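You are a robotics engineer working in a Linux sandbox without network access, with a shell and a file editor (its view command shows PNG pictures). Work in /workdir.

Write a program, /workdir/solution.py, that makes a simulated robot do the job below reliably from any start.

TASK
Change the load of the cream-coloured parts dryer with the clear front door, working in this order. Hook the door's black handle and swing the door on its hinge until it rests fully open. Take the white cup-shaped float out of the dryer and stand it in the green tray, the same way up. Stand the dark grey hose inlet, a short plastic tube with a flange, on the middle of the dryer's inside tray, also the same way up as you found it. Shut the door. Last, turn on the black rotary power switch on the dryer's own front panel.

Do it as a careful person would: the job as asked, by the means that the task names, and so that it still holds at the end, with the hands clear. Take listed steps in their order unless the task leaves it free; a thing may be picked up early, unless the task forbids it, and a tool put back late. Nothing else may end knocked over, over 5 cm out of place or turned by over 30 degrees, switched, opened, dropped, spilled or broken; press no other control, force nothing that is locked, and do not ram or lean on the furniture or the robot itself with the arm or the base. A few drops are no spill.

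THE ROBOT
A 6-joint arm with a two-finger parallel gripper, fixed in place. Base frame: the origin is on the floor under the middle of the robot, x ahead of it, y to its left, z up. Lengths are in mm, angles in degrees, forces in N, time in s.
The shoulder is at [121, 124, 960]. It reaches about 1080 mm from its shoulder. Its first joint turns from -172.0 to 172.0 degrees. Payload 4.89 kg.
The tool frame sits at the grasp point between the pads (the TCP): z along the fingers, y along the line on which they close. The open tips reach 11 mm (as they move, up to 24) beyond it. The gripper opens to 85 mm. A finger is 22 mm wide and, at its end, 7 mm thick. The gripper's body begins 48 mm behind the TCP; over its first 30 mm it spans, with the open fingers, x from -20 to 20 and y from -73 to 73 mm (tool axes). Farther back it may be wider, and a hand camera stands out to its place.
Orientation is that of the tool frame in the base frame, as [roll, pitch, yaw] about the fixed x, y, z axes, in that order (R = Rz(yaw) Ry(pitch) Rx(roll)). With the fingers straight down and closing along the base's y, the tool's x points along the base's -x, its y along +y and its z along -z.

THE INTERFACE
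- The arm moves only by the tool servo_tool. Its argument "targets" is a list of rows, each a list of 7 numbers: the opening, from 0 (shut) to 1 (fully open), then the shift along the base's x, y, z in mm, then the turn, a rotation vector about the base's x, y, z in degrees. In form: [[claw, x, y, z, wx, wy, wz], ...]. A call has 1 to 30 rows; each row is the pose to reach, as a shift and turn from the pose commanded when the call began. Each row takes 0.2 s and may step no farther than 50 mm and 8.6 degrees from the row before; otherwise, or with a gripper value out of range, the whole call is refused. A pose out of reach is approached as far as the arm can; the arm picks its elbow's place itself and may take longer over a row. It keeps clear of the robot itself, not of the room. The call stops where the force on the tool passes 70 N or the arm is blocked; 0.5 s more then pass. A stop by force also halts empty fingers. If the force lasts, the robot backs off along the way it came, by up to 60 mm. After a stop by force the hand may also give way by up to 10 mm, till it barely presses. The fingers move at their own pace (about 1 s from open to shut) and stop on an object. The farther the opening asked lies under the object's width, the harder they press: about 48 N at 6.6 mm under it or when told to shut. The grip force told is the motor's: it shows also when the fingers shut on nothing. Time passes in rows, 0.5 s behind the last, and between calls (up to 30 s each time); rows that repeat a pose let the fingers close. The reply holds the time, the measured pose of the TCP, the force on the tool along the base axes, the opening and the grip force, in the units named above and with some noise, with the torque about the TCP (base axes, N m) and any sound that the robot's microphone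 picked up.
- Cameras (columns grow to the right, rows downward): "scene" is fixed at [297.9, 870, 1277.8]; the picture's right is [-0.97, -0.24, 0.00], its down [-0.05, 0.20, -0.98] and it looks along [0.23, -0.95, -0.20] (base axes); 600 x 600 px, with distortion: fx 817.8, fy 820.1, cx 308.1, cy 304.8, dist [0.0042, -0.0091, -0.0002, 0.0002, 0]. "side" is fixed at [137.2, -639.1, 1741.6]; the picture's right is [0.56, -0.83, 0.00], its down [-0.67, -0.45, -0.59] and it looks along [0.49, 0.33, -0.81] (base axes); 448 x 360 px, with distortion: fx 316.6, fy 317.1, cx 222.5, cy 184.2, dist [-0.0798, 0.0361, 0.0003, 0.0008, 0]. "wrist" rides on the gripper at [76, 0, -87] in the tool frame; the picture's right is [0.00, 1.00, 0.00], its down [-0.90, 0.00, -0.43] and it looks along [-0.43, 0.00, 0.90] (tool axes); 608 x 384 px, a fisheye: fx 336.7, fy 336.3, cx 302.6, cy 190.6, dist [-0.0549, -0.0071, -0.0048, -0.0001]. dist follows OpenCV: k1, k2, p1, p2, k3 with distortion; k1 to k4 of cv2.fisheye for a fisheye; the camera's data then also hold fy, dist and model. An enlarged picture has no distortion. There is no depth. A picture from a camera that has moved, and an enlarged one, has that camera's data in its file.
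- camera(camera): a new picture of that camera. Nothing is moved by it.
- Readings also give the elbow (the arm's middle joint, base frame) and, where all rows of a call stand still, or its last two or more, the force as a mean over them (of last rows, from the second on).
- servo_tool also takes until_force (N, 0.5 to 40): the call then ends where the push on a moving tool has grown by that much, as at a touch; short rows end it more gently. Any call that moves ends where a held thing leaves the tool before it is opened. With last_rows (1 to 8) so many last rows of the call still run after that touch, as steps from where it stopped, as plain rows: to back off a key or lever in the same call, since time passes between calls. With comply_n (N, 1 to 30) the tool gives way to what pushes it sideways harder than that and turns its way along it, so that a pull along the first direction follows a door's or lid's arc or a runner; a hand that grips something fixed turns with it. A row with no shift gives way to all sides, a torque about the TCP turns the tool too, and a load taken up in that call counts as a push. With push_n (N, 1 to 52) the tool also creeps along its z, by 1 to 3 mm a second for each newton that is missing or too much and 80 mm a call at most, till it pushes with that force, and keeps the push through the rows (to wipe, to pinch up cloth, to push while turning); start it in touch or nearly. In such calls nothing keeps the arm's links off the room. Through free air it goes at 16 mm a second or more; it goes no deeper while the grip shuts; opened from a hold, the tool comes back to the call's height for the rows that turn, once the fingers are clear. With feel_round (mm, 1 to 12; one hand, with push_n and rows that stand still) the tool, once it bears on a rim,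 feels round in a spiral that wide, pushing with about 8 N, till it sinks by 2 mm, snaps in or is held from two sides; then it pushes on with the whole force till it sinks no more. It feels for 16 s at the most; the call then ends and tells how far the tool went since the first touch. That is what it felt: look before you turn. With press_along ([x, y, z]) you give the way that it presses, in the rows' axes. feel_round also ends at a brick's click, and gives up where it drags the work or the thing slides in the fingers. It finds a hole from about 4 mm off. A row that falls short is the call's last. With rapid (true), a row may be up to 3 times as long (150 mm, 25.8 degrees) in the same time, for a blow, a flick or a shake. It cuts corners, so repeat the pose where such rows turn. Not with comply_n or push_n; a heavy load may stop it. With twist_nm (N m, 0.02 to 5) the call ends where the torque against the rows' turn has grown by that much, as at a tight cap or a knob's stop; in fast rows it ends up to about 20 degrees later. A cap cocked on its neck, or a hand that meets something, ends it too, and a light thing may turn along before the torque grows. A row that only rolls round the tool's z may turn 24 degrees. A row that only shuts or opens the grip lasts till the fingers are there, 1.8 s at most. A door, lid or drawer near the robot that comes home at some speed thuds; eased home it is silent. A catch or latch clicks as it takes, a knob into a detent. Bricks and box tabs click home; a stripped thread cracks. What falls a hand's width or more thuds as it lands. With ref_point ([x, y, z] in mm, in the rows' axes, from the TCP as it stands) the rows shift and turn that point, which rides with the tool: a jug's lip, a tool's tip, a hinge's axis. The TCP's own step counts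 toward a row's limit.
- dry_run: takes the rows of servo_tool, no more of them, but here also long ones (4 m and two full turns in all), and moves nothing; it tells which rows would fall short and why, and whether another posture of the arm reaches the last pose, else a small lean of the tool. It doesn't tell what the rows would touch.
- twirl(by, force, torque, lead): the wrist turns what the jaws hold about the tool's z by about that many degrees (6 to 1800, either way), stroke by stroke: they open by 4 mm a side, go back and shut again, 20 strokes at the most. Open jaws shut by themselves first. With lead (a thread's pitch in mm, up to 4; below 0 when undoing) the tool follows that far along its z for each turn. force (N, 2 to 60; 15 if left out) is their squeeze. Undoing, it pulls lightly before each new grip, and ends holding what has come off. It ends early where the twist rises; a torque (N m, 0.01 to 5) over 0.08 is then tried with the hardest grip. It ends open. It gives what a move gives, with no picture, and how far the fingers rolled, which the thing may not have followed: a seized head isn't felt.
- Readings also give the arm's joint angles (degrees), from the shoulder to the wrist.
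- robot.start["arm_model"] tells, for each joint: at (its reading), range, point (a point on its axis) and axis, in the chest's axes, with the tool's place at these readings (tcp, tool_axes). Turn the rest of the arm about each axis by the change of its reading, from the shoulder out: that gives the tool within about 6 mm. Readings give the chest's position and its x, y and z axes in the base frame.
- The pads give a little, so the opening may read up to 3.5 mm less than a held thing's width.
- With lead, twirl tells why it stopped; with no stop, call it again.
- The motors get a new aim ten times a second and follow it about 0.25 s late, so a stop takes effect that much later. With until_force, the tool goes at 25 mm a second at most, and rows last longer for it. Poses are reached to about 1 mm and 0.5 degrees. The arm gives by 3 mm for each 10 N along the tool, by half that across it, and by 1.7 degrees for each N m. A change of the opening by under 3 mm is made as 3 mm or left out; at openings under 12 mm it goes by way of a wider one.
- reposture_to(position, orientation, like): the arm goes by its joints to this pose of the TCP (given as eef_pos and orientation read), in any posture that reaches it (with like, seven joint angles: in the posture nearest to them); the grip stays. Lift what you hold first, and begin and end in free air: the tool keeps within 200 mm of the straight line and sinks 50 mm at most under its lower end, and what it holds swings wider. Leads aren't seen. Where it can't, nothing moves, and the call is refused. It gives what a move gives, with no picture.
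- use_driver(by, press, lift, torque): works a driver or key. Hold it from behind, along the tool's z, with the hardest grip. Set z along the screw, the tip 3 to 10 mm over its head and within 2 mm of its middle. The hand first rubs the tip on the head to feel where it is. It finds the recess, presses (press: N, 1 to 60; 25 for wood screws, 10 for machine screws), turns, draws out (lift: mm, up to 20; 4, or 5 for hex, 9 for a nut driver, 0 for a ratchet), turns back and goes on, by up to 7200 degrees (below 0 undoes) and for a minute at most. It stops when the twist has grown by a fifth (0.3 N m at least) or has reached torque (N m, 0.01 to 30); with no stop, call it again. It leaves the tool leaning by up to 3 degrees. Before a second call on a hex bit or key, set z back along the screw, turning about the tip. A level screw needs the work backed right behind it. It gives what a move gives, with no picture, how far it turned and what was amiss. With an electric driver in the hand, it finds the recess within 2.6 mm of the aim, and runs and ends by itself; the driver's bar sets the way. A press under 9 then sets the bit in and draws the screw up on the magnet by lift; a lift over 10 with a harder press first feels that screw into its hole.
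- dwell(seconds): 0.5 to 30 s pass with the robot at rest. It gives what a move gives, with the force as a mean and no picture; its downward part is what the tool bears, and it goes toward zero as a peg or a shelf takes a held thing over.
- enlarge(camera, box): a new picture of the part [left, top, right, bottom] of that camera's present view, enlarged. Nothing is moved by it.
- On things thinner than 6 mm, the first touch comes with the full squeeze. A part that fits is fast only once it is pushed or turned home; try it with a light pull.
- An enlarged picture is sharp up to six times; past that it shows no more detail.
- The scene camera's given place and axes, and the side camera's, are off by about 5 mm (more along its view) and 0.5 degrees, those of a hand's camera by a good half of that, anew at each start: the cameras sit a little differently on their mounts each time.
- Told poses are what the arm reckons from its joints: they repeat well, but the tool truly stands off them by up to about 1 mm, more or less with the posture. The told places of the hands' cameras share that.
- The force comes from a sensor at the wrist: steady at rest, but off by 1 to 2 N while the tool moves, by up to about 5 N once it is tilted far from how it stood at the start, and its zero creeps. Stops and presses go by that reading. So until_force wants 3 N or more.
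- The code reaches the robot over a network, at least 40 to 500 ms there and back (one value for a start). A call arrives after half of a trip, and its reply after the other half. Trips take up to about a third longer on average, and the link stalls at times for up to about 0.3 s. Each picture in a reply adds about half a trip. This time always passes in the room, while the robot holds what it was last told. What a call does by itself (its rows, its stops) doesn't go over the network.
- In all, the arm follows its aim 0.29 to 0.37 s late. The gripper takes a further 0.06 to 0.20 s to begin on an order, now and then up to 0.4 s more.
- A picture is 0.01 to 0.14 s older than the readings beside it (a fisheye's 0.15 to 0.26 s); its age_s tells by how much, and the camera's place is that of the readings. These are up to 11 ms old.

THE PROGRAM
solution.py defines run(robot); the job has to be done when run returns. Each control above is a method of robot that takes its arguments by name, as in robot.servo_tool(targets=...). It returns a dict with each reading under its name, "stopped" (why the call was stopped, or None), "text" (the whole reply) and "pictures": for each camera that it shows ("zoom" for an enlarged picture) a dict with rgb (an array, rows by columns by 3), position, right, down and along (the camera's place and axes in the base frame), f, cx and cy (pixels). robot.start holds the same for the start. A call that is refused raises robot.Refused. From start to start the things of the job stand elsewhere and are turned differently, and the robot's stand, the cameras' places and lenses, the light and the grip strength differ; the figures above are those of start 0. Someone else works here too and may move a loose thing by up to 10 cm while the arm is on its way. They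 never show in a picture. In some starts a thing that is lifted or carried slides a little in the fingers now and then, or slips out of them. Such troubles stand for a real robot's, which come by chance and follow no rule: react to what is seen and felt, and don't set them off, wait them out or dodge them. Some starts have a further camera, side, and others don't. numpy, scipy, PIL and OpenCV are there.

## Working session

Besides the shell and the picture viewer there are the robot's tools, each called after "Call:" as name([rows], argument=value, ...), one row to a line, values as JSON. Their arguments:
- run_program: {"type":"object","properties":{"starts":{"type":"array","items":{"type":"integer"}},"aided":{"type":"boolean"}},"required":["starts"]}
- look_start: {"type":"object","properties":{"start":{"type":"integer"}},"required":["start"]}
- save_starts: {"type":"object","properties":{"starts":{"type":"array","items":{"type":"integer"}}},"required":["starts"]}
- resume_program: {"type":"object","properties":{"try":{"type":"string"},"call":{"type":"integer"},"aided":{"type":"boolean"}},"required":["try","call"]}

Start 0 reads:
clock: 0.0
eef_pos: [552.4, -93.6, 1109.5]
orientation: [180.0, 0.0, 180.0]
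ft_force: [0.0, 0.0, 0.0]
moment: [0.0, 0.0, 0.0]
gripper_width: 85.2
grasp_force: 0.0
joint angles: [-26.3, -1.0, 0.0, 95.9, 94.8, 90.0, -26.3]
elbow: [55.9, 9.8, 1385.0]
chest position: [-0.0, 0.0, 959.9]
chest axes: [[1.0, 0.0, 0.0], [0.0, 1.0, 0.0], [0.0, 0.0, 1.0]]
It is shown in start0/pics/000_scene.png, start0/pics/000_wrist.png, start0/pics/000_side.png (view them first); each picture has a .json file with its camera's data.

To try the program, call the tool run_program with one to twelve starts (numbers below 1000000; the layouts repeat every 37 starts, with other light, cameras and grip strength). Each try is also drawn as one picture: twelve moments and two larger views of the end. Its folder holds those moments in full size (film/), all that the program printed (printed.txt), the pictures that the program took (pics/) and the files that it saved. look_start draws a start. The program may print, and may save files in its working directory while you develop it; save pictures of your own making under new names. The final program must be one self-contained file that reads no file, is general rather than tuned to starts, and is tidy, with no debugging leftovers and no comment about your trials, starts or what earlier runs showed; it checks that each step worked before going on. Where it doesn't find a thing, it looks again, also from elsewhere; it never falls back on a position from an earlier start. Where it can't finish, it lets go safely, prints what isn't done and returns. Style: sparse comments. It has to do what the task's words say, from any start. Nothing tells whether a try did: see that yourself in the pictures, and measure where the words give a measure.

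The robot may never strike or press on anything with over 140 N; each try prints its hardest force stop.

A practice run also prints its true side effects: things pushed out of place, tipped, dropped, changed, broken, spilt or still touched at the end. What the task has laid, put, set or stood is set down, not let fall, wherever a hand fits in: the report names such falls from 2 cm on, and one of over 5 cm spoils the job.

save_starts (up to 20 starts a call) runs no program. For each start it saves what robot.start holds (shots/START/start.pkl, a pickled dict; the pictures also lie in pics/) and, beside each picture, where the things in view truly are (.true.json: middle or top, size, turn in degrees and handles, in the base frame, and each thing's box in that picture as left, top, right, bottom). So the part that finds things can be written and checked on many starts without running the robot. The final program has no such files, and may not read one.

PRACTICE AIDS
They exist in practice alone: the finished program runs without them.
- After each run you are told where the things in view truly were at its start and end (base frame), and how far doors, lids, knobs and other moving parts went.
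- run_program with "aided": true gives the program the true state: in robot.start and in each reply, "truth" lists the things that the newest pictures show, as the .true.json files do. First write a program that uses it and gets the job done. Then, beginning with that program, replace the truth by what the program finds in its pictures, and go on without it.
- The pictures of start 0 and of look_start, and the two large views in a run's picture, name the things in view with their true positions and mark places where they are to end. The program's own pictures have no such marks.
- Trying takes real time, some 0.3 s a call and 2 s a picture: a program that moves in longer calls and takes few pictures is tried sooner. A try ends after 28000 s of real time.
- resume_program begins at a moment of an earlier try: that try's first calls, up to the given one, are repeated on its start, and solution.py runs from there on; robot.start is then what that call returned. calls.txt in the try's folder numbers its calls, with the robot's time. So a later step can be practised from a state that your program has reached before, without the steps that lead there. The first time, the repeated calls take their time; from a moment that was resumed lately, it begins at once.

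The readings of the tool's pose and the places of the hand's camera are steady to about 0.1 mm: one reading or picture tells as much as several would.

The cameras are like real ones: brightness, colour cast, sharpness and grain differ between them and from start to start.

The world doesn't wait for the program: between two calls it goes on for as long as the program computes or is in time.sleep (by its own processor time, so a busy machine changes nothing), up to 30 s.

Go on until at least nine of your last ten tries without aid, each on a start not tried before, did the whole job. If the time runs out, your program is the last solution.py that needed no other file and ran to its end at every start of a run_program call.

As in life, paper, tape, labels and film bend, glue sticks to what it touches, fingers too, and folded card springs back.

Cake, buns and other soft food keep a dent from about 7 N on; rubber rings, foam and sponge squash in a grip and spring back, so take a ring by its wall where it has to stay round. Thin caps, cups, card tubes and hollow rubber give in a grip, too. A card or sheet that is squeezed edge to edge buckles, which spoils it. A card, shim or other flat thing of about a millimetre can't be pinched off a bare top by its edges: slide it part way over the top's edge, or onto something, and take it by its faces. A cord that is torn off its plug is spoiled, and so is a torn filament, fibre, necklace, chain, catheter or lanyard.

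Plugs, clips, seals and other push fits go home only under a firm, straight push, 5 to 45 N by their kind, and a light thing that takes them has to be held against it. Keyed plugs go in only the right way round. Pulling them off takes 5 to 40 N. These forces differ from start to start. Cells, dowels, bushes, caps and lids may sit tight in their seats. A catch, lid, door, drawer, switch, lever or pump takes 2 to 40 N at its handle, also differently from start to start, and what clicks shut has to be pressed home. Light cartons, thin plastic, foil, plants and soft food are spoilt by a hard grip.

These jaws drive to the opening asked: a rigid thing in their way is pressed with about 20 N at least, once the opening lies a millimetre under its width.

```bash
cd /workdir; ls -laR . | head -50; cat start0/pics/*.json; nproc; free -g; python3 -c "import cv2, scipy, numpy; print(cv2.__version__, scipy.__version__, numpy.__version__)"; pip list 2>/dev/null
```

```text
.:
total 16
drwxr-xr-x  4 agent agent 4096 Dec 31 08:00 .
drwxr-xr-x 22 root  root  4096 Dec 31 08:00 ..
drwxr-xr-x  2 agent agent 4096 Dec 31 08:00 pics
drwxr-xr-x  3 agent agent 4096 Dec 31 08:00 start0

./pics:
total 8
drwxr-xr-x 2 agent agent 4096 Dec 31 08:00 .
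drwxr-xr-x 4 agent agent 4096 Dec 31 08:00 ..

./start0:
total 12
drwxr-xr-x 3 agent agent 4096 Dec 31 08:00 .
drwxr-xr-x 4 agent agent 4096 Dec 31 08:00 ..
drwxr-xr-x 2 agent agent 4096 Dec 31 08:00 pics

./start0/pics:
total 1128
drwxr-xr-x 2 agent agent   4096 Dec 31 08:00 .
drwxr-xr-x 3 agent agent   4096 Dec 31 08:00 ..
-rw-r--r-- 1 agent agent    274 Jan  1  1970 000_scene.json
-rw-r--r-- 1 agent agent 514194 Jan  1  1970 000_scene.png
-rw-r--r-- 1 agent agent    272 Jan  1  1970 000_side.json
-rw-r--r-- 1 agent agent 249136 Jan  1  1970 000_side.png
-rw-r--r-- 1 agent agent    270 Jan  1  1970 000_wrist.json
-rw-r--r-- 1 agent agent 366938 Jan  1  1970 000_wrist.png
{"position": [297.9, 870.0, 1277.8], "right": [-0.9717, -0.2362, 0.0], "down": [-0.0481, 0.198, -0.979], "along": [0.2313, -0.9513, -0.2037], "f": 817.8, "cx": 308.1, "cy": 304.8, "fy": 820.1, "dist": [0.0042, -0.0091, -0.0002, 0.0002, 0], "model": "radial", "age_s": 0.034}{"position": [137.2, -639.1, 1741.6], "right": [0.5554, -0.8316, 0.0], "down": [-0.6737, -0.45, -0.5863], "along": [0.4875, 0.3256, -0.8101], "f": 316.6, "cx": 222.5, "cy": 184.2, "fy": 317.1, "dist": [-0.0798, 0.0361, 0.0003, 0.0008, 0], "model": "radial", "age_s": 0.05}{"position": [476.3, -93.1, 1195.6], "right": [-0.0003, 1.0, 0.0005], "down": [0.9023, 0.0001, 0.431], "along": [0.431, 0.0006, -0.9023], "f": 336.7, "cx": 302.6, "cy": 190.6, "fy": 336.3, "dist": [-0.0549, -0.0071, -0.0048, -0.0001], "model": "fisheye", "age_s": 0.248}2
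               total        used        free      shared  buff/cache   available
Mem:               3           0           3           0           0           3
Swap:              0           0           0
4.12.0 1.16.1 2.3.5
```

View /workdir/start0/pics/000_scene.png

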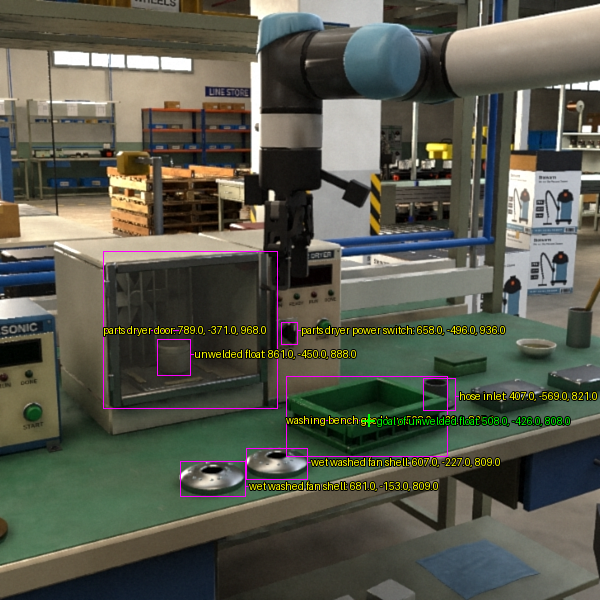

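View /workdir/start0/pics/000_wrist.png

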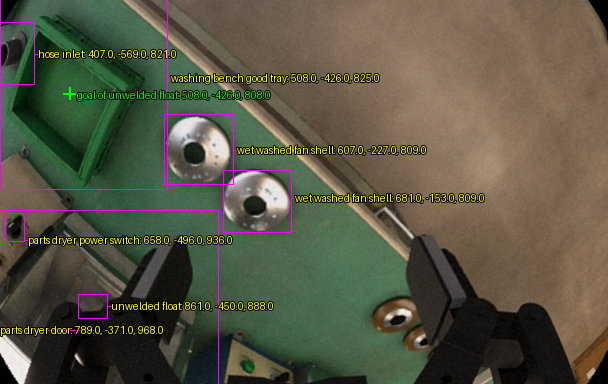

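View /workdir/start0/pics/000_side.png

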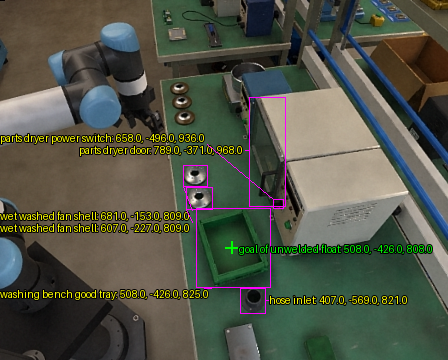

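Call:
save_starts(starts=[0,1,2,3,4,5,6,7,8,9,10,11,12,13,14,15,16,17,18,19])

```text
shots/0: start.pkl, pics/000_scene.true.json, pics/000_wrist.true.json, pics/000_side.true.json
shots/1: start.pkl, pics/000_scene.true.json, pics/000_wrist.true.json, pics/000_side.true.json
shots/2: start.pkl, pics/000_scene.true.json, pics/000_wrist.true.json, pics/000_side.true.json
shots/3: start.pkl, pics/000_scene.true.json, pics/000_wrist.true.json, pics/000_side.true.json
shots/4: start.pkl, pics/000_scene.true.json, pics/000_wrist.true.json, pics/000_side.true.json
shots/5: start.pkl, pics/000_scene.true.json, pics/000_wrist.true.json, pics/000_side.true.json
shots/6: start.pkl, pics/000_scene.true.json, pics/000_wrist.true.json, pics/000_side.true.json
shots/7: start.pkl, pics/000_scene.true.json, pics/000_wrist.true.json, pics/000_side.true.json
shots/8: start.pkl, pics/000_scene.true.json, pics/000_wrist.true.json, pics/000_side.true.json
shots/9: start.pkl, pics/000_scene.true.json, pics/000_wrist.true.json, pics/000_side.true.json
shots/10: start.pkl, pics/000_scene.true.json, pics/000_wrist.true.json, pics/000_side.true.json
shots/11: start.pkl, pics/000_scene.true.json, pics/000_wrist.true.json, pics/000_side.true.json
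shots/12: start.pkl, pics/000_scene.true.json, pics/000_wrist.true.json, pics/000_side.true.json
shots/13: start.pkl, pics/000_scene.true.json, pics/000_wrist.true.json, pics/000_side.true.json
shots/14: start.pkl, pics/000_scene.true.json, pics/000_wrist.true.json, pics/000_side.true.json
shots/15: start.pkl, pics/000_scene.true.json, pics/000_wrist.true.json, pics/000_side.true.json
shots/16: start.pkl, pics/000_scene.true.json, pics/000_wrist.true.json, pics/000_side.true.json
shots/17: start.pkl, pics/000_scene.true.json, pics/000_wrist.true.json, pics/000_side.true.json
shots/18: start.pkl, pics/000_scene.true.json, pics/000_wrist.true.json, pics/000_side.true.json
shots/19: start.pkl, pics/000_scene.true.json, pics/000_wrist.true.json, pics/000_side.true.json
```

```bash
cd /workdir; ls shots shots/0 shots/0/pics; cat shots/0/pics/*.true.json; python3 -c "
import pickle
s=pickle.load(open('shots/0/start.pkl','rb'))
for k,v in s.items():
    if k!='pictures': print(k,':',v)
for k,v in s['pictures'].items(): print(k,{a:b for a,b in v.items() if a!='rgb'})
"
```

```text
shots:
0
1
10
11
12
13
14
15
16
17
18
19
2
3
4
5
6
7
8
9

shots/0:
pics
start.pkl

shots/0/pics:
000_scene.json
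000_scene.png
000_scene.true.json
000_side.json
000_side.png
000_side.true.json
000_wrist.json
000_wrist.png
000_wrist.true.json
{"time_s": 0.0, "things": [{"name": "parts dryer door", "centre": [789.0, -371.0, 968.0], "handles": [[670.0, -430.0, 968.0]], "moves": "turns", "axis": [0.0, 0.0, -1.0], "pivot": [887.0, -264.0, 853.0], "now": 0.0, "shut_open": [0.0, 110.0], "box": [103, 251, 277, 408]}, {"name": "unwelded float", "centre": [861.0, -450.0, 888.0], "size": [58.0, 58.0, 52.0], "yaw": -58.0, "tilt": 0, "foot_top_z": [862.0, 914.0], "box": [157, 339, 190, 375]}, {"name": "washing bench good tray", "top": [508.0, -426.0, 808.0], "size": [170.0, 130.0], "yaw": 51.0}, {"name": "hose inlet", "centre": [407.0, -569.0, 821.0], "size": [61.0, 70.0, 42.0], "yaw": 17.0, "tilt": 0, "foot_top_z": [800.0, 842.0], "box": [423, 378, 455, 410]}, {"name": "parts dryer power switch", "centre": [658.0, -496.0, 936.0], "handles": [[654.0, -492.0, 936.0]], "moves": "turns", "axis": [0.71, -0.71, 0.0], "pivot": [667.0, -506.0, 936.0], "now": 0.0, "shut_open": [0.0, 90.0], "box": [281, 322, 297, 344]}, {"name": "wet washed fan shell", "centre": [681.0, -153.0, 809.0], "size": [90.0, 90.0, 18.0], "yaw": -133.0, "tilt": 0, "foot_top_z": [800.0, 818.0], "box": [180, 461, 245, 496]}, {"name": "wet washed fan shell", "centre": [607.0, -227.0, 809.0], "size": [90.0, 90.0, 18.0], "yaw": -133.0, "tilt": 0, "foot_top_z": [800.0, 818.0], "box": [246, 448, 307, 479]}, {"name": "washing bench good tray", "centre": [508.0, -426.0, 825.0], "size": [210.0, 170.0, 50.0], "yaw": 51.0, "tilt": 0, "foot_top_z": [800.0, 850.0], "box": [286, 376, 447, 456]}]}{"time_s": 0.0, "things": [{"name": "parts dryer door", "centre": [789.0, -371.0, 968.0], "handles": [[670.0, -430.0, 968.0]], "moves": "turns", "axis":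 [0.0, 0.0, -1.0], "pivot": [887.0, -264.0, 853.0], "now": 0.0, "shut_open": [0.0, 110.0], "box": [249, 97, 285, 206]}, {"name": "unwelded float", "centre": [861.0, -450.0, 888.0], "size": [58.0, 58.0, 52.0], "yaw": -58.0, "tilt": 0, "foot_top_z": [862.0, 914.0]}, {"name": "washing bench good tray", "top": [508.0, -426.0, 808.0], "size": [170.0, 130.0], "yaw": 51.0}, {"name": "hose inlet", "centre": [407.0, -569.0, 821.0], "size": [61.0, 70.0, 42.0], "yaw": 17.0, "tilt": 0, "foot_top_z": [800.0, 842.0], "box": [240, 288, 265, 313]}, {"name": "parts dryer power switch", "centre": [658.0, -496.0, 936.0], "handles": [[654.0, -492.0, 936.0]], "moves": "turns", "axis": [0.71, -0.71, 0.0], "pivot": [667.0, -506.0, 936.0], "now": 0.0, "shut_open": [0.0, 90.0], "box": [273, 199, 283, 208]}, {"name": "wet washed fan shell", "centre": [681.0, -153.0, 809.0], "size": [90.0, 90.0, 18.0], "yaw": -133.0, "tilt": 0, "foot_top_z": [800.0, 818.0], "box": [183, 165, 207, 186]}, {"name": "wet washed fan shell", "centre": [607.0, -227.0, 809.0], "size": [90.0, 90.0, 18.0], "yaw": -133.0, "tilt": 0, "foot_top_z": [800.0, 818.0], "box": [186, 187, 212, 209]}, {"name": "washing bench good tray", "centre": [508.0, -426.0, 825.0], "size": [210.0, 170.0, 50.0], "yaw": 51.0, "tilt": 0, "foot_top_z": [800.0, 850.0], "box": [196, 208, 270, 287]}]}{"time_s": 0.0, "things": [{"name": "parts dryer door", "centre": [789.0, -371.0, 968.0], "handles": [[670.0, -430.0, 968.0]], "moves": "turns", "axis": [0.0, 0.0, -1.0], "pivot": [887.0, -264.0, 853.0], "now": 0.0, "shut_open": [0.0, 110.0], "box": [-32, 210, 218, 454]}, {"name": "unwelded float", "centre": [861.0, -450.0, 888.0], "size": [58.0, 58.0, 52.0], "yaw": -58.0, "tilt": 0, "foot_top_z": [862.0, 914.0], "box": [78, 294, 107, 318]}, {"name": "washing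 bench good tray", "top": [508.0, -426.0, 808.0], "size": [170.0, 130.0], "yaw": 51.0}, {"name": "hose inlet", "centre": [407.0, -569.0, 821.0], "size": [61.0, 70.0, 42.0], "yaw": 17.0, "tilt": 0, "foot_top_z": [800.0, 842.0], "box": [-11, 22, 34, 84]}, {"name": "parts dryer power switch", "centre": [658.0, -496.0, 936.0], "handles": [[654.0, -492.0, 936.0]], "moves": "turns", "axis": [0.71, -0.71, 0.0], "pivot": [667.0, -506.0, 936.0], "now": 0.0, "shut_open": [0.0, 90.0], "box": [5, 213, 24, 241]}, {"name": "wet washed fan shell", "centre": [681.0, -153.0, 809.0], "size": [90.0, 90.0, 18.0], "yaw": -133.0, "tilt": 0, "foot_top_z": [800.0, 818.0], "box": [223, 170, 291, 232]}, {"name": "wet washed fan shell", "centre": [607.0, -227.0, 809.0], "size": [90.0, 90.0, 18.0], "yaw": -133.0, "tilt": 0, "foot_top_z": [800.0, 818.0], "box": [164, 114, 233, 184]}, {"name": "washing bench good tray", "centre": [508.0, -426.0, 825.0], "size": [210.0, 170.0, 50.0], "yaw": 51.0, "tilt": 0, "foot_top_z": [800.0, 850.0], "box": [0, -29, 167, 189]}]}stopped : None
text : clock: 0.0
eef_pos: [552.4, -93.6, 1109.5]
orientation: [180.0, 0.0, 180.0]
ft_force: [0.0, 0.0, 0.0]
moment: [0.0, 0.0, 0.0]
gripper_width: 85.2
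grasp_force: 0.0
joint angles: [-26.3, -1.0, 0.0, 95.9, 94.8, 90.0, -26.3]
elbow: [55.9, 9.8, 1385.0]
chest position: [-0.0, 0.0, 959.9]
chest axes: [[1.0, 0.0, 0.0], [0.0, 1.0, 0.0], [0.0, 0.0, 1.0]]
clock : 0.0
eef_pos : [552.4, -93.6, 1109.5]
orientation : [180.0, 0.0, 180.0]
ft_force : [0.0, 0.0, 0.0]
moment : [0.0, 0.0, 0.0]
gripper_width : 85.2
grasp_force : 0.0
joint angles : [-26.3, -1.0, 0.0, 95.9, 94.8, 90.0, -26.3]
elbow : [55.9, 9.8, 1385.0]
chest position : [-0.0, 0.0, 959.9]
chest axes : [[1.0, 0.0, 0.0], [0.0, 1.0, 0.0], [0.0, 0.0, 1.0]]
arm_model : {'at': [-26.25, -1.0, 0.0, 95.86, 94.84, 90.02, -26.26], 'range': [[-170.0, 170.0], [-95.0, 112.0], [0.0, 0.0], [2.0, 164.0], [-66.0, 273.0], [-170.0, 170.0], [-175.0, 175.0]], 'point': [[60.0, 0.0, 0.0], [121.0, 123.8, 0.0], [121.0, 123.8, 0.0], [56.5, 9.5, 424.9], [406.8, -163.2, 391.7], [462.9, -49.3, 391.7], [552.6, -93.6, 291.7]], 'axis': [[0.0, 0.0, 1.0], [0.4423, 0.8969, 0.0], [0.0, 0.0, 0.0], [0.4423, 0.8969, 0.0], [-0.4423, -0.8969, 0.0], [-0.8969, 0.4423, 0.0004], [-0.0005, -0.0002, -1.0]], 'slides': [False, False, False, False, False, False, False], 'tcp': [552.5, -93.6, 149.6], 'tool_axes': [[-1.0, -0.0001, 0.0005], [-0.0001, 1.0, -0.0002], [-0.0005, -0.0002, -1.0]]}
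scene {'position': array([ 297.9,  870. , 1277.8]), 'right': array([-0.9717, -0.2362,  0.    ]), 'down': array([-0.0481,  0.198 , -0.979 ]), 'along': array([ 0.2313, -0.9513, -0.2037]), 'f': 817.8, 'cx': 308.1, 'cy': 304.8, 'fy': 820.1, 'dist': array([ 0.0042, -0.0091, -0.0002,  0.0002,  0.    ]), 'model': 'radial', 'age_s': 0.034}
wrist {'position': array([ 476.3,  -93.1, 1195.6]), 'right': array([-3.e-04,  1.e+00,  5.e-04]), 'down': array([9.023e-01, 1.000e-04, 4.310e-01]), 'along': array([ 4.310e-01,  6.000e-04, -9.023e-01]), 'f': 336.7, 'cx': 302.6, 'cy': 190.6, 'fy': 336.3, 'dist': array([-0.0549, -0.0071, -0.0048, -0.0001]), 'model': 'fisheye', 'age_s': 0.248}
side {'position': array([ 137.2, -639.1, 1741.6]), 'right': array([ 0.5554, -0.8316,  0.    ]), 'down': array([-0.6737, -0.45  , -0.5863]), 'along': array([ 0.4875,  0.3256, -0.8101]), 'f': 316.6, 'cx': 222.5, 'cy': 184.2, 'fy': 317.1, 'dist': array([-0.0798,  0.0361,  0.0003,  0.0008,  0.    ]), 'model': 'radial', 'age_s': 0.05}
```

Call:
save_starts(starts=[20,21,22,23,24,25,26,27,28,29,30,31,32,33,34,35,36])

```text
shots/20: start.pkl, pics/000_scene.true.json, pics/000_wrist.true.json, pics/000_side.true.json
shots/21: start.pkl, pics/000_scene.true.json, pics/000_wrist.true.json, pics/000_side.true.json
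shots/22: start.pkl, pics/000_scene.true.json, pics/000_wrist.true.json, pics/000_side.true.json
shots/23: start.pkl, pics/000_scene.true.json, pics/000_wrist.true.json, pics/000_side.true.json
shots/24: start.pkl, pics/000_scene.true.json, pics/000_wrist.true.json, pics/000_side.true.json
shots/25: start.pkl, pics/000_scene.true.json, pics/000_wrist.true.json, pics/000_side.true.json
shots/26: start.pkl, pics/000_scene.true.json, pics/000_wrist.true.json, pics/000_side.true.json
shots/27: start.pkl, pics/000_scene.true.json, pics/000_wrist.true.json, pics/000_side.true.json
shots/28: start.pkl, pics/000_scene.true.json, pics/000_wrist.true.json, pics/000_side.true.json
shots/29: start.pkl, pics/000_scene.true.json, pics/000_wrist.true.json, pics/000_side.true.json
shots/30: start.pkl, pics/000_scene.true.json, pics/000_wrist.true.json, pics/000_side.true.json
shots/31: start.pkl, pics/000_scene.true.json, pics/000_wrist.true.json, pics/000_side.true.json
shots/32: start.pkl, pics/000_scene.true.json, pics/000_wrist.true.json, pics/000_side.true.json
shots/33: start.pkl, pics/000_scene.true.json, pics/000_wrist.true.json, pics/000_side.true.json
shots/34: start.pkl, pics/000_scene.true.json, pics/000_wrist.true.json, pics/000_side.true.json
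shots/35: start.pkl, pics/000_scene.true.json, pics/000_wrist.true.json, pics/000_side.true.json
shots/36: start.pkl, pics/000_scene.true.json, pics/000_wrist.true.json, pics/000_side.true.json
```

```bash
cd /workdir; mkdir -p dev; cat > dev/summ.py <<'E'
import pickle,json,numpy as np,glob,os
for i in range(37):
    s=pickle.load(open(f'shots/{i}/start.pkl','rb'))
    T={}
    for f in glob.glob(f'shots/{i}/pics/*.true.json'):
        for t in json.load(open(f))['things']:
            k=t['name']+('_top' if 'top' in t else '')
            if k=='wet washed fan shell': k+=str(t['centre'])
            T[k]=t
    d=T['parts dryer door'];sw=T['parts dryer power switch']
    print(i,list(s['pictures']),s['eef_pos'],s['orientation'],s['chest position'],s['joint angles'])
    print('   cam',{k:(v['position'].tolist(),v['rgb'].shape,v['f']) for k,v in s['pictures'].items()})
    for k,t in T.items():
        print('     ',k,{a:b for a,b in t.items() if a not in('name','box','moves','shut_open')})
E
python3 dev/summ.py | head -70
```

```text
0 ['scene', 'wrist', 'side'] [552.4, -93.6, 1109.5] [180.0, 0.0, 180.0] [-0.0, 0.0, 959.9] [-26.3, -1.0, 0.0, 95.9, 94.8, 90.0, -26.3]
   cam {'scene': ([297.9, 870.0, 1277.8], (600, 600, 3), 817.8), 'wrist': ([476.3, -93.1, 1195.6], (384, 608, 3), 336.7), 'side': ([137.2, -639.1, 1741.6], (360, 448, 3), 316.6)}
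      parts dryer door {'centre': [789.0, -371.0, 968.0], 'handles': [[670.0, -430.0, 968.0]], 'axis': [0.0, 0.0, -1.0], 'pivot': [887.0, -264.0, 853.0], 'now': 0.0}
      unwelded float {'centre': [861.0, -450.0, 888.0], 'size': [58.0, 58.0, 52.0], 'yaw': -58.0, 'tilt': 0, 'foot_top_z': [862.0, 914.0]}
      washing bench good tray_top {'top': [508.0, -426.0, 808.0], 'size': [170.0, 130.0], 'yaw': 51.0}
      hose inlet {'centre': [407.0, -569.0, 821.0], 'size': [61.0, 70.0, 42.0], 'yaw': 17.0, 'tilt': 0, 'foot_top_z': [800.0, 842.0]}
      parts dryer power switch {'centre': [658.0, -496.0, 936.0], 'handles': [[654.0, -492.0, 936.0]], 'axis': [0.71, -0.71, 0.0], 'pivot': [667.0, -506.0, 936.0], 'now': 0.0}
      wet washed fan shell[681.0, -153.0, 809.0] {'centre': [681.0, -153.0, 809.0], 'size': [90.0, 90.0, 18.0], 'yaw': -133.0, 'tilt': 0, 'foot_top_z': [800.0, 818.0]}
      wet washed fan shell[607.0, -227.0, 809.0] {'centre': [607.0, -227.0, 809.0], 'size': [90.0, 90.0, 18.0], 'yaw': -133.0, 'tilt': 0, 'foot_top_z': [800.0, 818.0]}
      washing bench good tray {'centre': [508.0, -426.0, 825.0], 'size': [210.0, 170.0, 50.0], 'yaw': 51.0, 'tilt': 0, 'foot_top_z': [800.0, 850.0]}
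1 ['scene', 'wrist', 'side'] [560.2, 31.1, 1117.0] [180.0, 0.1, 180.0] [0.2, -0.1, 959.9] [-11.9, -1.2, 0.0, 94.9, 93.9, 90.0, -11.9]
   cam {'scene': ([1043.1, 592.1, 1761.3], (600, 600, 3), 817.8), 'wrist': ([483.1, 31.0, 1202.8], (384, 608, 3), 336.7), 'side': ([-186.0, -852.1, 1649.7], (360, 448, 3), 287.4)}
      parts dryer door {'centre': [753.0, -335.0, 968.0], 'handles': [[635.0, -395.0, 968.0]], 'axis': [0.0, 0.0, -1.0], 'pivot': [851.0, -229.0, 853.0], 'now': 0.0}
      unwelded float {'centre': [799.0, -415.0, 888.0], 'size': [58.0, 58.0, 52.0], 'yaw': -144.0, 'tilt': 0, 'foot_top_z': [862.0, 914.0]}
      washing bench good tray_top {'top': [291.0, -563.0, 808.0], 'size': [170.0, 130.0], 'yaw': 159.0}
      hose inlet {'centre': [170.0, -709.0, 821.0], 'size': [61.0, 70.0, 42.0], 'yaw': 69.0, 'tilt': 0, 'foot_top_z': [800.0, 842.0]}
      parts dryer tray_top {'top': [827.0, -403.0, 862.0], 'size': [112.0, 112.0], 'yaw': -135.0}
      parts dryer power switch {'centre': [622.0, -461.0, 936.0], 'handles': [[618.0, -457.0, 936.0]], 'axis': [0.71, -0.71, 0.0], 'pivot': [632.0, -470.0, 936.0], 'now': 0.0}
      oily fan shell {'centre': [873.0, 109.0, 809.0], 'size': [90.0, 90.0, 18.0], 'yaw': -133.0, 'tilt': 0, 'foot_top_z': [800.0, 818.0]}
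2 ['scene', 'wrist', 'side'] [138.5, -435.9, 1182.4] [-180.0, 0.0, 179.9] [-0.1, -0.1, 960.1] [-97.4, -9.1, 0.0, 92.6, 83.4, 90.0, -97.3]
   cam {'scene': ([757.2, 565.4, 1141.8], (600, 600, 3), 730.1), 'wrist': ([62.5, -436.3, 1268.0], (384, 608, 3), 336.7), 'side': ([589.7, 287.1, 1702.7], (360, 448, 3), 372.7)}
      parts dryer door {'centre': [753.0, -335.0, 968.0], 'handles': [[635.0, -395.0, 968.0]], 'axis': [0.0, 0.0, -1.0], 'pivot': [851.0, -229.0, 853.0], 'now': 0.0}
      unwelded float {'centre': [832.0, -380.0, 888.0], 'size': [58.0, 58.0, 52.0], 'yaw': 133.0, 'tilt': 0, 'foot_top_z': [862.0, 914.0]}
      washing bench good tray_top {'top': [540.0, -314.0, 808.0], 'size': [170.0, 130.0], 'yaw': 109.0}
      hose inlet {'centre': [417.0, -468.0, 821.0], 'size': [61.0, 70.0, 42.0], 'yaw': -52.0, 'tilt': 0, 'foot_top_z': [800.0, 842.0]}
      parts dryer tray_top {'top': [827.0, -403.0, 862.0], 'size': [112.0, 112.0], 'yaw': -135.0}
      parts dryer power switch {'centre': [622.0, -461.0, 936.0], 'handles': [[618.0, -457.0, 936.0]], 'axis': [0.71, -0.71, 0.0], 'pivot': [632.0, -470.0, 936.0], 'now': 0.0}
      dirty mould backing plate {'centre': [297.0, -523.0, 813.0], 'size': [120.0, 80.0, 26.0], 'yaw': -135.0, 'tilt': 0, 'foot_top_z': [800.0, 826.0]}
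      clean mould backing plate {'centre': [156.0, -665.0, 813.0], 'size': [120.0, 80.0, 26.0], 'yaw': -135.0, 'tilt': 0, 'foot_top_z': [800.0, 826.0]}
3 ['scene', 'wrist', 'side'] [352.5, -313.2, 1202.6] [-180.0, 0.0, -180.0] [0.0, 0.0, 960.2] [-65.2, -10.7, 0.0, 90.9, 80.2, 90.0, -65.2]
   cam {'scene': ([489.9, 582.6, 1333.9], (600, 600, 3), 677.2), 'wrist': ([275.5, -313.2, 1288.3], (384, 608, 3), 336.7), 'side': ([466.4, 114.7, 1819.0], (360, 448, 3), 320.9)}
      parts dryer door {'centre': [718.0, -300.0, 968.0], 'handles': [[600.0, -359.0, 968.0]], 'axis': [0.0, 0.0, -1.0], 'pivot': [816.0, -194.0, 853.0], 'now': 0.0}
      unwelded float {'centre': [774.0, -375.0, 888.0], 'size': [58.0, 58.0, 52.0], 'yaw': -118.0, 'tilt': 0, 'foot_top_z': [862.0, 914.0]}
      washing bench good tray_top {'top': [450.0, -252.0, 808.0], 'size': [170.0, 130.0], 'yaw': 24.0}
      hose inlet {'centre': [376.0, -460.0, 821.0], 'size': [61.0, 70.0, 42.0], 'yaw': -106.0, 'tilt': 0, 'foot_top_z': [800.0, 842.0]}
      parts dryer tray_top {'top': [792.0, -368.0, 862.0], 'size': [112.0, 112.0], 'yaw': -135.0}
      parts dryer power switch {'centre': [587.0, -425.0, 936.0], 'handles': [[583.0, -422.0, 936.0]], 'axis': [0.71, -0.71, 0.0], 'pivot': [597.0, -435.0, 936.0], 'now': 0.0}
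      parts dryer start button {'centre': [537.0, -482.0, 936.0], 'handles': [[533.0, -478.0, 936.0]], 'axis': [0.71, -0.71, 0.0], 'now': -0.0}
      washing bench good tray {'centre': [450.0, -252.0, 825.0], 'size': [210.0, 170.0, 50.0], 'yaw': 24.0, 'tilt': 0, 'foot_top_z': [800.0, 850.0]}
      dirty mould backing plate {'centre': [247.0, -502.0, 813.0], 'size': [120.0, 80.0, 26.0], 'yaw': -135.0, 'tilt': 0, 'foot_top_z': [800.0, 826.0]}
4 ['scene', 'wrist', 'side'] [493.6, -265.0, 1148.7] [-180.0, 0.0, -180.0] [-0.1, -0.0, 959.9] [-46.7, -0.2, 0.0, 89.4, 89.2, 90.0, -46.7]
   cam {'scene': ([-224.1, 1059.1, 1414.2], (600, 600, 3), 817.8), 'wrist': ([417.7, -265.4, 1234.3], (384, 608, 3), 336.7), 'side': ([596.1, -750.5, 1557.6], (360, 448, 3), 304.4)}
      parts dryer door {'centre': [770.0, 295.0, 968.0], 'handles': [[728.0, 170.0, 968.0]], 'axis': [0.0, 0.0, -1.0], 'pivot': [764.0, 440.0, 853.0], 'now': 0.0}
      unwelded float {'centre': [873.0, 278.0, 888.0], 'size': [58.0, 58.0, 52.0], 'yaw': 179.0, 'tilt': 0, 'foot_top_z': [862.0, 914.0]}
      washing bench good tray_top {'top': [593.0, -122.0, 808.0], 'size': [170.0, 130.0], 'yaw': -92.0}
      hose inlet {'centre': [643.0, -322.0, 821.0], 'size': [61.0, 70.0, 42.0], 'yaw': 27.0, 'tilt': 0, 'foot_top_z': [800.0, 842.0]}
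      parts dryer tray_top {'top': [870.0, 300.0, 862.0], 'size': [112.0, 112.0], 'yaw': -90.0}
      parts dryer power switch {'centre': [766.0, 114.0, 936.0], 'handles': [[760.0, 114.0, 936.0]], 'axis': [1.0, 0.0, 0.0], 'pivot': [779.0, 114.0, 936.0], 'now': 0.0}
      washing bench good tray {'centre': [593.0, -122.0, 825.0], 'size': [210.0, 170.0, 50.0], 'yaw': -92.0, 'tilt': 0, 'foot_top_z': [800.0, 850.0]}
      dirty mould backing plate {'centre': [580.0, -454.0, 813.0], 'size': [120.0, 80.0, 26.0], 'yaw': -90.0, 'tilt': 0, 'foot_top_z': [800.0, 826.0]}
      sponge {'centre': [780.0, -300.0, 816.0], 'corners': [[750.0, -345.0, 829.0], [810.0, -345.0, 803.0], [810.0, -255.0, 803.0], [750.0, -255.0, 803.0]], 'top_z': 832.0}
5 ['scene', 'wrist', 'side'] [567.3, -63.9, 1109.9] [179.9, 0.0, -180.0] [0.1, 0.0, 960.1] [-22.4, 0.4, 0.0, 94.4, 94.8, 90.0, -22.4]
   cam {'scene': ([622.0, 611.5, 1309.5], (600, 600, 3), 635.3), 'wrist': ([490.8, -64.6, 1195.7], (384, 608, 3), 336.7), 'side': ([-716.8, -902.2, 1852.7], (360, 448, 3), 447.4)}
      parts dryer door {'centre': [753.0, -265.0, 968.0], 'handles': [[635.0, -324.0, 968.0]], 'axis': [0.0, 0.0, -1.0], 'pivot': [851.0, -158.0, 853.0], 'now': 0.0}
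      unwelded float {'centre': [849.0, -313.0, 888.0], 'size': [58.0, 58.0, 52.0], 'yaw': 40.0, 'tilt': 0, 'foot_top_z': [862.0, 914.0]}
      washing bench good tray_top {'top': [396.0, -310.0, 808.0], 'size': [170.0, 130.0], 'yaw': 131.0}
      hose inlet {'centre': [334.0, -465.0, 821.0], 'size': [61.0, 70.0, 42.0], 'yaw': 1.0, 'tilt': 0, 'foot_top_z': [800.0, 842.0]}
      parts dryer tray_top {'top': [827.0, -332.0, 862.0], 'size': [112.0, 112.0], 'yaw': -135.0}
      parts dryer power switch {'centre': [622.0, -390.0, 936.0], 'handles': [[618.0, -386.0, 936.0]], 'axis': [0.71, -0.71, 0.0], 'pivot': [632.0, -400.0, 936.0], 'now': 0.0}
      wet washed fan shell[626.0, -67.0, 809.0] {'centre': [626.0, -67.0, 809.0], 'size': [90.0, 90.0, 18.0], 'yaw': -133.0, 'tilt': 0, 'foot_top_z': [800.0, 818.0]}
      wet washed fan shell[552.0, -141.0, 809.0] {'centre': [552.0, -141.0, 809.0], 'size': [90.0, 90.0, 18.0], 'yaw': -133.0, 'tilt': 0, 'foot_top_z': [800.0, 818.0]}
      washing bench good tray {'centre': [396.0, -310.0, 825.0], 'size': [210.0, 170.0, 50.0], 'yaw': 131.0, 'tilt': 0, 'foot_top_z': [800.0, 850.0]}
      parts dryer start button {'centre': [572.0, -447.0, 936.0], 'handles': [[569.0, -443.0, 936.0]], 'axis': [0.71, -0.71, 0.0], 'now': -0.0}
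      ultrasonic bath start button {'centre': [940.0, -79.0, 864.0], 'handles': [[936.0, -75.0, 864.0]], 'axis': [0.71, -0.71, 0.0], 'now': -0.0}
6 ['scene', 'wrist', 'side'] [352.9, -268.3, 1138.9] [180.0, 0.0, 180.0] [-0.1, -0.0, 960.2] [-62.2, -16.1, 0.0, 104.2, 88.1, 90.0, -62.2]
   cam {'scene': ([463.5, 565.7, 1204.8], (600, 600, 3), 587.0), 'wrist': ([276.2, -268.8, 1224.9], (384, 608, 3), 336.7), 'side': ([355.1, -259.0, 1958.8], (360, 448, 3), 307.3)}
      parts dryer door {'centre': [789.0, -371.0, 968.0], 'handles': [[670.0, -430.0, 968.0]], 'axis': [0.0, 0.0, -1.0], 'pivot': [887.0, -264.0, 853.0], 'now': 0.0}
      unwelded float {'centre': [833.0, -429.0, 888.0], 'size': [58.0, 58.0, 52.0], 'yaw': -106.0, 'tilt': 0, 'foot_top_z': [862.0, 914.0]}
      washing bench good tray_top {'top': [382.0, -484.0, 808.0], 'size': [170.0, 130.0], 'yaw': 176.0}
      hose inlet {'centre': [311.0, -692.0, 821.0], 'size': [61.0, 70.0, 42.0], 'yaw': 170.0, 'tilt': 0, 'foot_top_z': [800.0, 842.0]}Traceback (most recent call last):
  File "/workdir/dev/summ.py", line 14, in <module>
    print('     ',k,{a:b for a,b in t.items() if a not in('name','box','moves','shut_open')})
    ~~~~~^^^^^^^^^^^^^^^^^^^^^^^^^^^^^^^^^^^^^^^^^^^^^^^^^^^^^^^^^^^^^^^^^^^^^^^^^^^^^^^^^^^^
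BrokenPipeError: [Errno 32] Broken pipe
```

```bash
cd /workdir; cat > dev/common.py <<'E'
import pickle,json,numpy as np,glob,os
def load(i):
    s=pickle.load(open(f'/workdir/shots/{i}/start.pkl','rb'))
    T={}
    for f in sorted(glob.glob(f'/workdir/shots/{i}/pics/*.true.json')):
        for t in json.load(open(f))['things']:
            k=t['name']+('_top' if 'top' in t else '')
            if 'shell' in k: k+=str(t['centre'])
            T[k]=t
    return s,T
def frame(T):
    d=T['parts dryer door']
    p=np.array(d['pivot']);h=np.array(d['handles'][0])
    if 'parts dryer power switch' in T:
        a=np.array(T['parts dryer power switch']['axis']);ang=np.degrees(np.arctan2(a[1],a[0]))
    else:
        ang=np.degrees(np.arctan2(*(h-p)[1::-1]))+97.6
    ang=np.radians(round(ang/5)*5)
    v=np.array([np.cos(ang),np.sin(ang),0]);u=np.array([v[1],-v[0],0])
    return np.array([p[0],p[1],0]),np.stack([u,v,[0,0,1]],1),np.degrees(ang)
E
cat > dev/summ.py <<'E'
from common import *
np.set_printoptions(suppress=True,precision=0,linewidth=200)
oth={}
for i in range(37):
    s,T=load(i);o,R,ang=frame(T)
    L=lambda p:((np.array(p)-o)@R).round().astype(int)
    g=lambda k,f='centre':L(T[k][f]) if k in T else np.array([0,0,0])
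    tr=T.get('washing bench good tray_top')
    print(i,'ang',round(ang),'o',o[:2],'base',L([0,0,s['chest position'][2]]),'h',L(T['parts dryer door']['handles'][0]),'fl',g('unwelded float')[:2],'tray',g('washing bench good tray_top','top')[:2],round(tr['yaw']-ang+90)%180 if tr else None,'inl',g('hose inlet')[:2],'tcp',L(s['eef_pos']),'scene',L(s['pictures']['scene']['position']),T['parts dryer door']['now'])
    for k,t in T.items():
        if k not in('unwelded float','hose inlet','washing bench good tray_top','washing bench good tray'):
            oth.setdefault(t['name']+str(t.get('size')),[]).append(tuple(L(t.get('centre',t.get('top'))).tolist()))
        else: oth.setdefault(k+str(t.get('size'))+str(t.get('foot_top_z')),[])
for k,v in oth.items():
    u=[]
    for p in v:
        if not any(np.abs(np.subtract(p,q)).max()<4 for q in u):u.append(p)
    print(k,len(v),u)
E
cd dev; python3 summ.py
```

```text
0 ang -45 o [ 887. -264.] base [ 441 -814  960] h [271 -36 968] fl [150 113] tray [ 383 -153] 6 inl [ 555 -124] tcp [ 116 -357 1110] scene [ -385 -1218  1278] 0.0
1 ang -45 o [ 851. -229.] base [ 440 -764  960] h [270 -35 968] fl [168  95] tray [ 632 -160] 114 inl [ 821 -142] tcp [  22 -390 1117] scene [-716 -445 1761] 0.0
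2 ang -45 o [ 851. -229.] base [ 440 -764  960] h [270 -35 968] fl [120  93] tray [ 280 -160] 64 inl [ 476 -138] tcp [ 650 -358 1182] scene [-495 -628 1142] 0.0
3 ang -45 o [ 816. -194.] base [ 440 -714  960] h [269 -36 968] fl [158  98] tray [ 300 -218] 159 inl [ 499 -123] tcp [ 412 -243 1203] scene [-319 -780 1334] 0.0
4 ang 0 o [764. 440.] base [ 440 -764  960] h [270 -36 968] fl [162 109] tray [ 562 -171] 178 inl [ 762 -121] tcp [ 705 -270 1149] scene [-619 -988 1414] 0.0
5 ang -45 o [ 851. -158.] base [ 490 -713  960] h [270 -35 968] fl [111 108] tray [ 429 -214] 86 inl [ 583 -148] tcp [ 134 -267 1110] scene [-382 -706 1310] 0.0
6 ang -45 o [ 887. -264.] base [ 441 -814  960] h [271 -36 968] fl [155  78] tray [ 513 -202] 131 inl [ 710 -105] tcp [ 381 -375 1139] scene [-287 -886 1205] 0.0
7 ang 45 o [441. 569.] base [  91 -714  960] h [271 -36 968] fl [124 134] tray [ 588 -136] 172 inl [ 771 -284] tcp [ 353 -170 1099] scene [1164 -755 1260] 0.0
8 ang 0 o [764. 490.] base [ 490 -764  960] h [270 -36 968] fl [167 122] tray [ 453 -153] 119 inl [ 722 -282] tcp [ 256 -335 1150] scene [-397 -759 1147] 0.0
9 ang -45 o [ 710. -300.] base [ 290 -714  960] h [269 -36 968] fl [160 117] tray [ 616 -220] 89 inl [ 798 -128] tcp [ 561 -351 1198] scene [-416 -402 1652] 0.0
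10 ang -45 o [ 781. -229.] base [ 390 -714  960] h [271 -36 968] fl [124 135] tray [ 322 -125] 10 inl [ 498 -253] tcp [ 457 -158 1131] scene [-369 -745 1341] 0.0
11 ang -45 o [ 816. -194.] base [ 440 -714  960] h [269 -36 968] fl [126 122] tray [ 524 -136] 179 inl [ 678 -148] tcp [ 108 -231 1194] scene [ -417 -1210  1275] 0.0
12 ang 0 o [814. 440.] base [ 440 -814  960] h [270 -36 968] fl [116  93] tray [ 567 -204] 176 inl [ 891 -277] tcp [ 732 -284 1120] scene [-365 -813 1228] 0.0
13 ang -45 o [ 816. -264.] base [ 390 -764  960] h [270 -35 968] fl [129 127] tray [ 362 -160] 169 inl [ 537 -129] tcp [ 255 -220 1161] scene [-370 -729 1378] 0.0
14 ang 0 o [764. 440.] base [ 440 -764  960] h [270 -36 968] fl [155 125] tray [ 528 -194] 176 inl [ 710 -160] tcp [ 604 -218 1167] scene [-380 -698 1391] 0.0
15 ang -45 o [ 816. -264.] base [ 390 -764  960] h [270 -35 968] fl [158  92] tray [ 351 -136] 90 inl [ 502 -274] tcp [ 218 -232 1115] scene [-449 -737 1154] 0.0
16 ang -45 o [ 851. -300.] base [ 390 -814  960] h [269 -36 968] fl [130 136] tray [ 298 -180] 95 inl [ 450 -168] tcp [  15 -500 1206] scene [-376 -809 1195] 0.0
17 ang -45 o [ 887. -194.] base [ 490 -764  960] h [270 -37 968] fl [118 125] tray [ 538 -136] 106 inl [ 708 -204] tcp [ 320 -266 1113] scene [-219 -854 1373] 0.0
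18 ang -45 o [ 851. -229.] base [ 440 -764  960] h [270 -35 968] fl [157 136] tray [ 366 -206] 5 inl [ 540 -112] tcp [ 668 -252 1182] scene [-312 -828 1254] 0.0
19 ang -45 o [ 887. -264.] base [ 441 -814  960] h [271 -36 968] fl [117 132] tray [ 434 -112] 75 inl [ 513 -286] tcp [ 675 -305 1154] scene [-274 -874 1223] 0.0
20 ang -45 o [ 887. -264.] base [ 441 -814  960] h [271 -36 968] fl [120 110] tray [ 255 -192] 122 inl [ 443 -188] tcp [   9 -464 1154] scene [-342 -780 1302] 0.0
21 ang 0 o [814. 390.] base [ 390 -814  960] h [270 -36 968] fl [136 135] tray [ 500 -233] 14 inl [ 700 -267] tcp [ 700 -339 1155] scene [-321 -856 1249] 0.0
22 ang 0 o [764. 440.] base [ 440 -764  960] h [270 -36 968] fl [164 136] tray [ 260 -125] 1 inl [ 573 -280] tcp [  58 -480 1125] scene [-455 -407 1511] 0.0
23 ang -45 o [ 887. -194.] base [ 490 -764  960] h [270 -37 968] fl [116  82] tray [ 612 -211] 91 inl [ 764 -130] tcp [ 692 -335 1184] scene [1507 -697 1415] 0.0
24 ang 0 o [814. 490.] base [ 490 -814  960] h [270 -36 968] fl [161  82] tray [ 549 -137] 69 inl [ 726 -255] tcp [ 699 -294 1156] scene [ -511 -1126  1273] 0.0
25 ang -45 o [ 851. -229.] base [ 440 -764  960] h [270 -35 968] fl [119  78] tray [ 622 -156] 91 inl [ 773 -282] tcp [ 663 -394 1113] scene [1622 -608 1229] 0.0
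26 ang -45 o [ 887. -194.] base [ 490 -764  960] h [270 -37 968] fl [116  91] tray [ 429 -141] 106 inl [ 777 -272] tcp [ 167 -343 1173] scene [-346 -793 1227] 0.0
27 ang -45 o [ 851. -300.] base [ 390 -814  960] h [269 -36 968] fl [111 135] tray [ 506 -148] 116 inl [ 694 -258] tcp [  27 -318 1160] scene [1344 -945 1374] 0.0
28 ang 0 o [714. 490.] base [ 490 -714  960] h [270 -36 968] fl [138 127] tray [ 651 -155] 96 inl [ 809 -204] tcp [ 646 -176 1172] scene [-401 -688 1326] 0.0
29 ang 0 o [764. 440.] base [ 440 -764  960] h [270 -36 968] fl [127  82] tray [ 379 -165] 76 inl [ 550 -279] tcp [ 436 -197 1115] scene [ -607 -1042  1260] 0.0
30 ang -45 o [ 816. -194.] base [ 440 -714  960] h [269 -36 968] fl [162 127] tray [ 330 -117] 94 inl [ 445 -281] tcp [ 173 -201 1146] scene [ -463 -1134  1337] 0.0
31 ang 45 o [583. 427.] base [-110 -714  960] h [269 -36 968] fl [135  83] tray [ 460 -186] 59 inl [ 662 -257] tcp [ 369 -322 1142] scene [  504 -1462  1345] 0.0
32 ang 0 o [714.  90.] base [  90 -714  960] h [270 -36 968] fl [149 130] tray [ 668 -232] 167 inl [ 865 -276] tcp [-108 -190 1106] scene [  998 -1005  1312] 0.0
33 ang -45 o [ 851. -300.] base [ 390 -814  960] h [269 -36 968] fl [140 106] tray [ 460 -206] 164 inl [ 840 -229] tcp [  76 -349 1179] scene [-402 -739 1262] 0.0
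34 ang -45 o [ 781. -229.] base [ 390 -714  960] h [271 -36 968] fl [150  78] tray [ 298 -209] 0 inl [ 457 -183] tcp [ 507 -249 1191] scene [ 969 -516 1314] 0.0
35 ang -45 o [ 781. -229.] base [ 390 -714  960] h [271 -36 968] fl [153 131] tray [ 569 -191] 76 inl [ 752 -272] tcp [ 467 -187 1138] scene [-432 -682 1341] 0.0
36 ang -45 o [ 816. -194.] base [ 440 -714  960] h [269 -36 968] fl [164 132] tray [ 313 -139] 94 inl [474 -96] tcp [  43 -331 1133] scene [1021 -382 1304] 0.0
parts dryer doorNone 37 [(145, 6, 968)]
unwelded float[58.0, 58.0, 52.0][862.0, 914.0] 0 []
washing bench good tray_top[170.0, 130.0]None 0 []
hose inlet[61.0, 70.0, 42.0][800.0, 842.0] 0 []
parts dryer power switchNone 37 [(326, 2, 936)]
wet washed fan shell[90.0, 90.0, 18.0] 38 [(67, -224, 809), (172, -224, 809), (95, -223, 809), (199, -223, 809), (252, -257, 809), (148, -257, 809), (383, -224, 809), (278, -224, 809), (206, -224, 809), (102, -224, 809), (441, -224, 809), (183, -224, 809), (288, -224, 809), (154, -223, 809), (49, -223, 809), (119, -223, 809), (13, -224, 809), (319, -224, 809), (215, -225, 809), (57, -223, 809), (-49, -224, 809), (90, -224, 809), (-15, -224, 809), (147, -190, 809), (252, -190, 809), (421, -224, 809), (144, -224, 809), (252, -129, 809), (146, -129, 809), (146, -118, 809), (370, -224, 809), (264, -224, 809)]
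washing bench good tray[210.0, 170.0, 50.0][800.0, 850.0] 0 []
parts dryer tray[112.0, 112.0] 30 [(140, 106, 862)]
oily fan shell[90.0, 90.0, 18.0] 3 [(-255, -223, 809), (-359, -224, 809)]
dirty mould backing plate[120.0, 80.0, 26.0] 14 [(600, -184, 813), (620, -185, 813), (894, -184, 813), (641, -184, 813), (837, -184, 813), (677, -184, 813), (817, -184, 813), (874, -184, 813), (854, -184, 813), (653, -184, 813), (588, -184, 813)]
clean mould backing plate[120.0, 80.0, 26.0] 4 [(800, -183, 813), (1037, -184, 813), (878, -184, 813), (843, -184, 813)]
parts dryer start buttonNone 17 [(401, 6, 936)]
spongeNone 4 [(740, 16, 816)]
ultrasonic bath start buttonNone 2 [(-119, 7, 864)]
ultrasonic bath power switchNone 1 [(-194, 2, 864)]
washing bench left drawerNone 1 [(-180, -107, 672)]
```

```bash
cd /workdir/dev; cat > mont.py <<'E'
from common import *
import cv2
for cam,cols,per in(('scene',4,12),('side',4,20),('wrist',3,15)):
  for k in range(0,37,per):
    ims=[]
    for i in range(k,min(37,k+per)):
        s,T=load(i);im=s['pictures'][cam]['rgb'][:,:,::-1].copy()
        if cam=='scene': im=cv2.resize(im,(480,480),interpolation=cv2.INTER_AREA)
        cv2.putText(im,str(i),(5,25),0,0.9,(0,255,255),2);ims.append(im)
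    while len(ims)%cols: ims.append(ims[0]*0)
    cv2.imwrite(f'm_{cam}{k}.jpg',np.vstack([np.hstack(ims[j:j+cols]) for j in range(0,len(ims),cols)]))
E
python3 mont.py; ls
```

```text
common.py
m_scene0.jpg
m_scene12.jpg
m_scene24.jpg
m_scene36.jpg
m_side0.jpg
m_side20.jpg
m_wrist0.jpg
m_wrist15.jpg
m_wrist30.jpg
mont.py
summ.py
```

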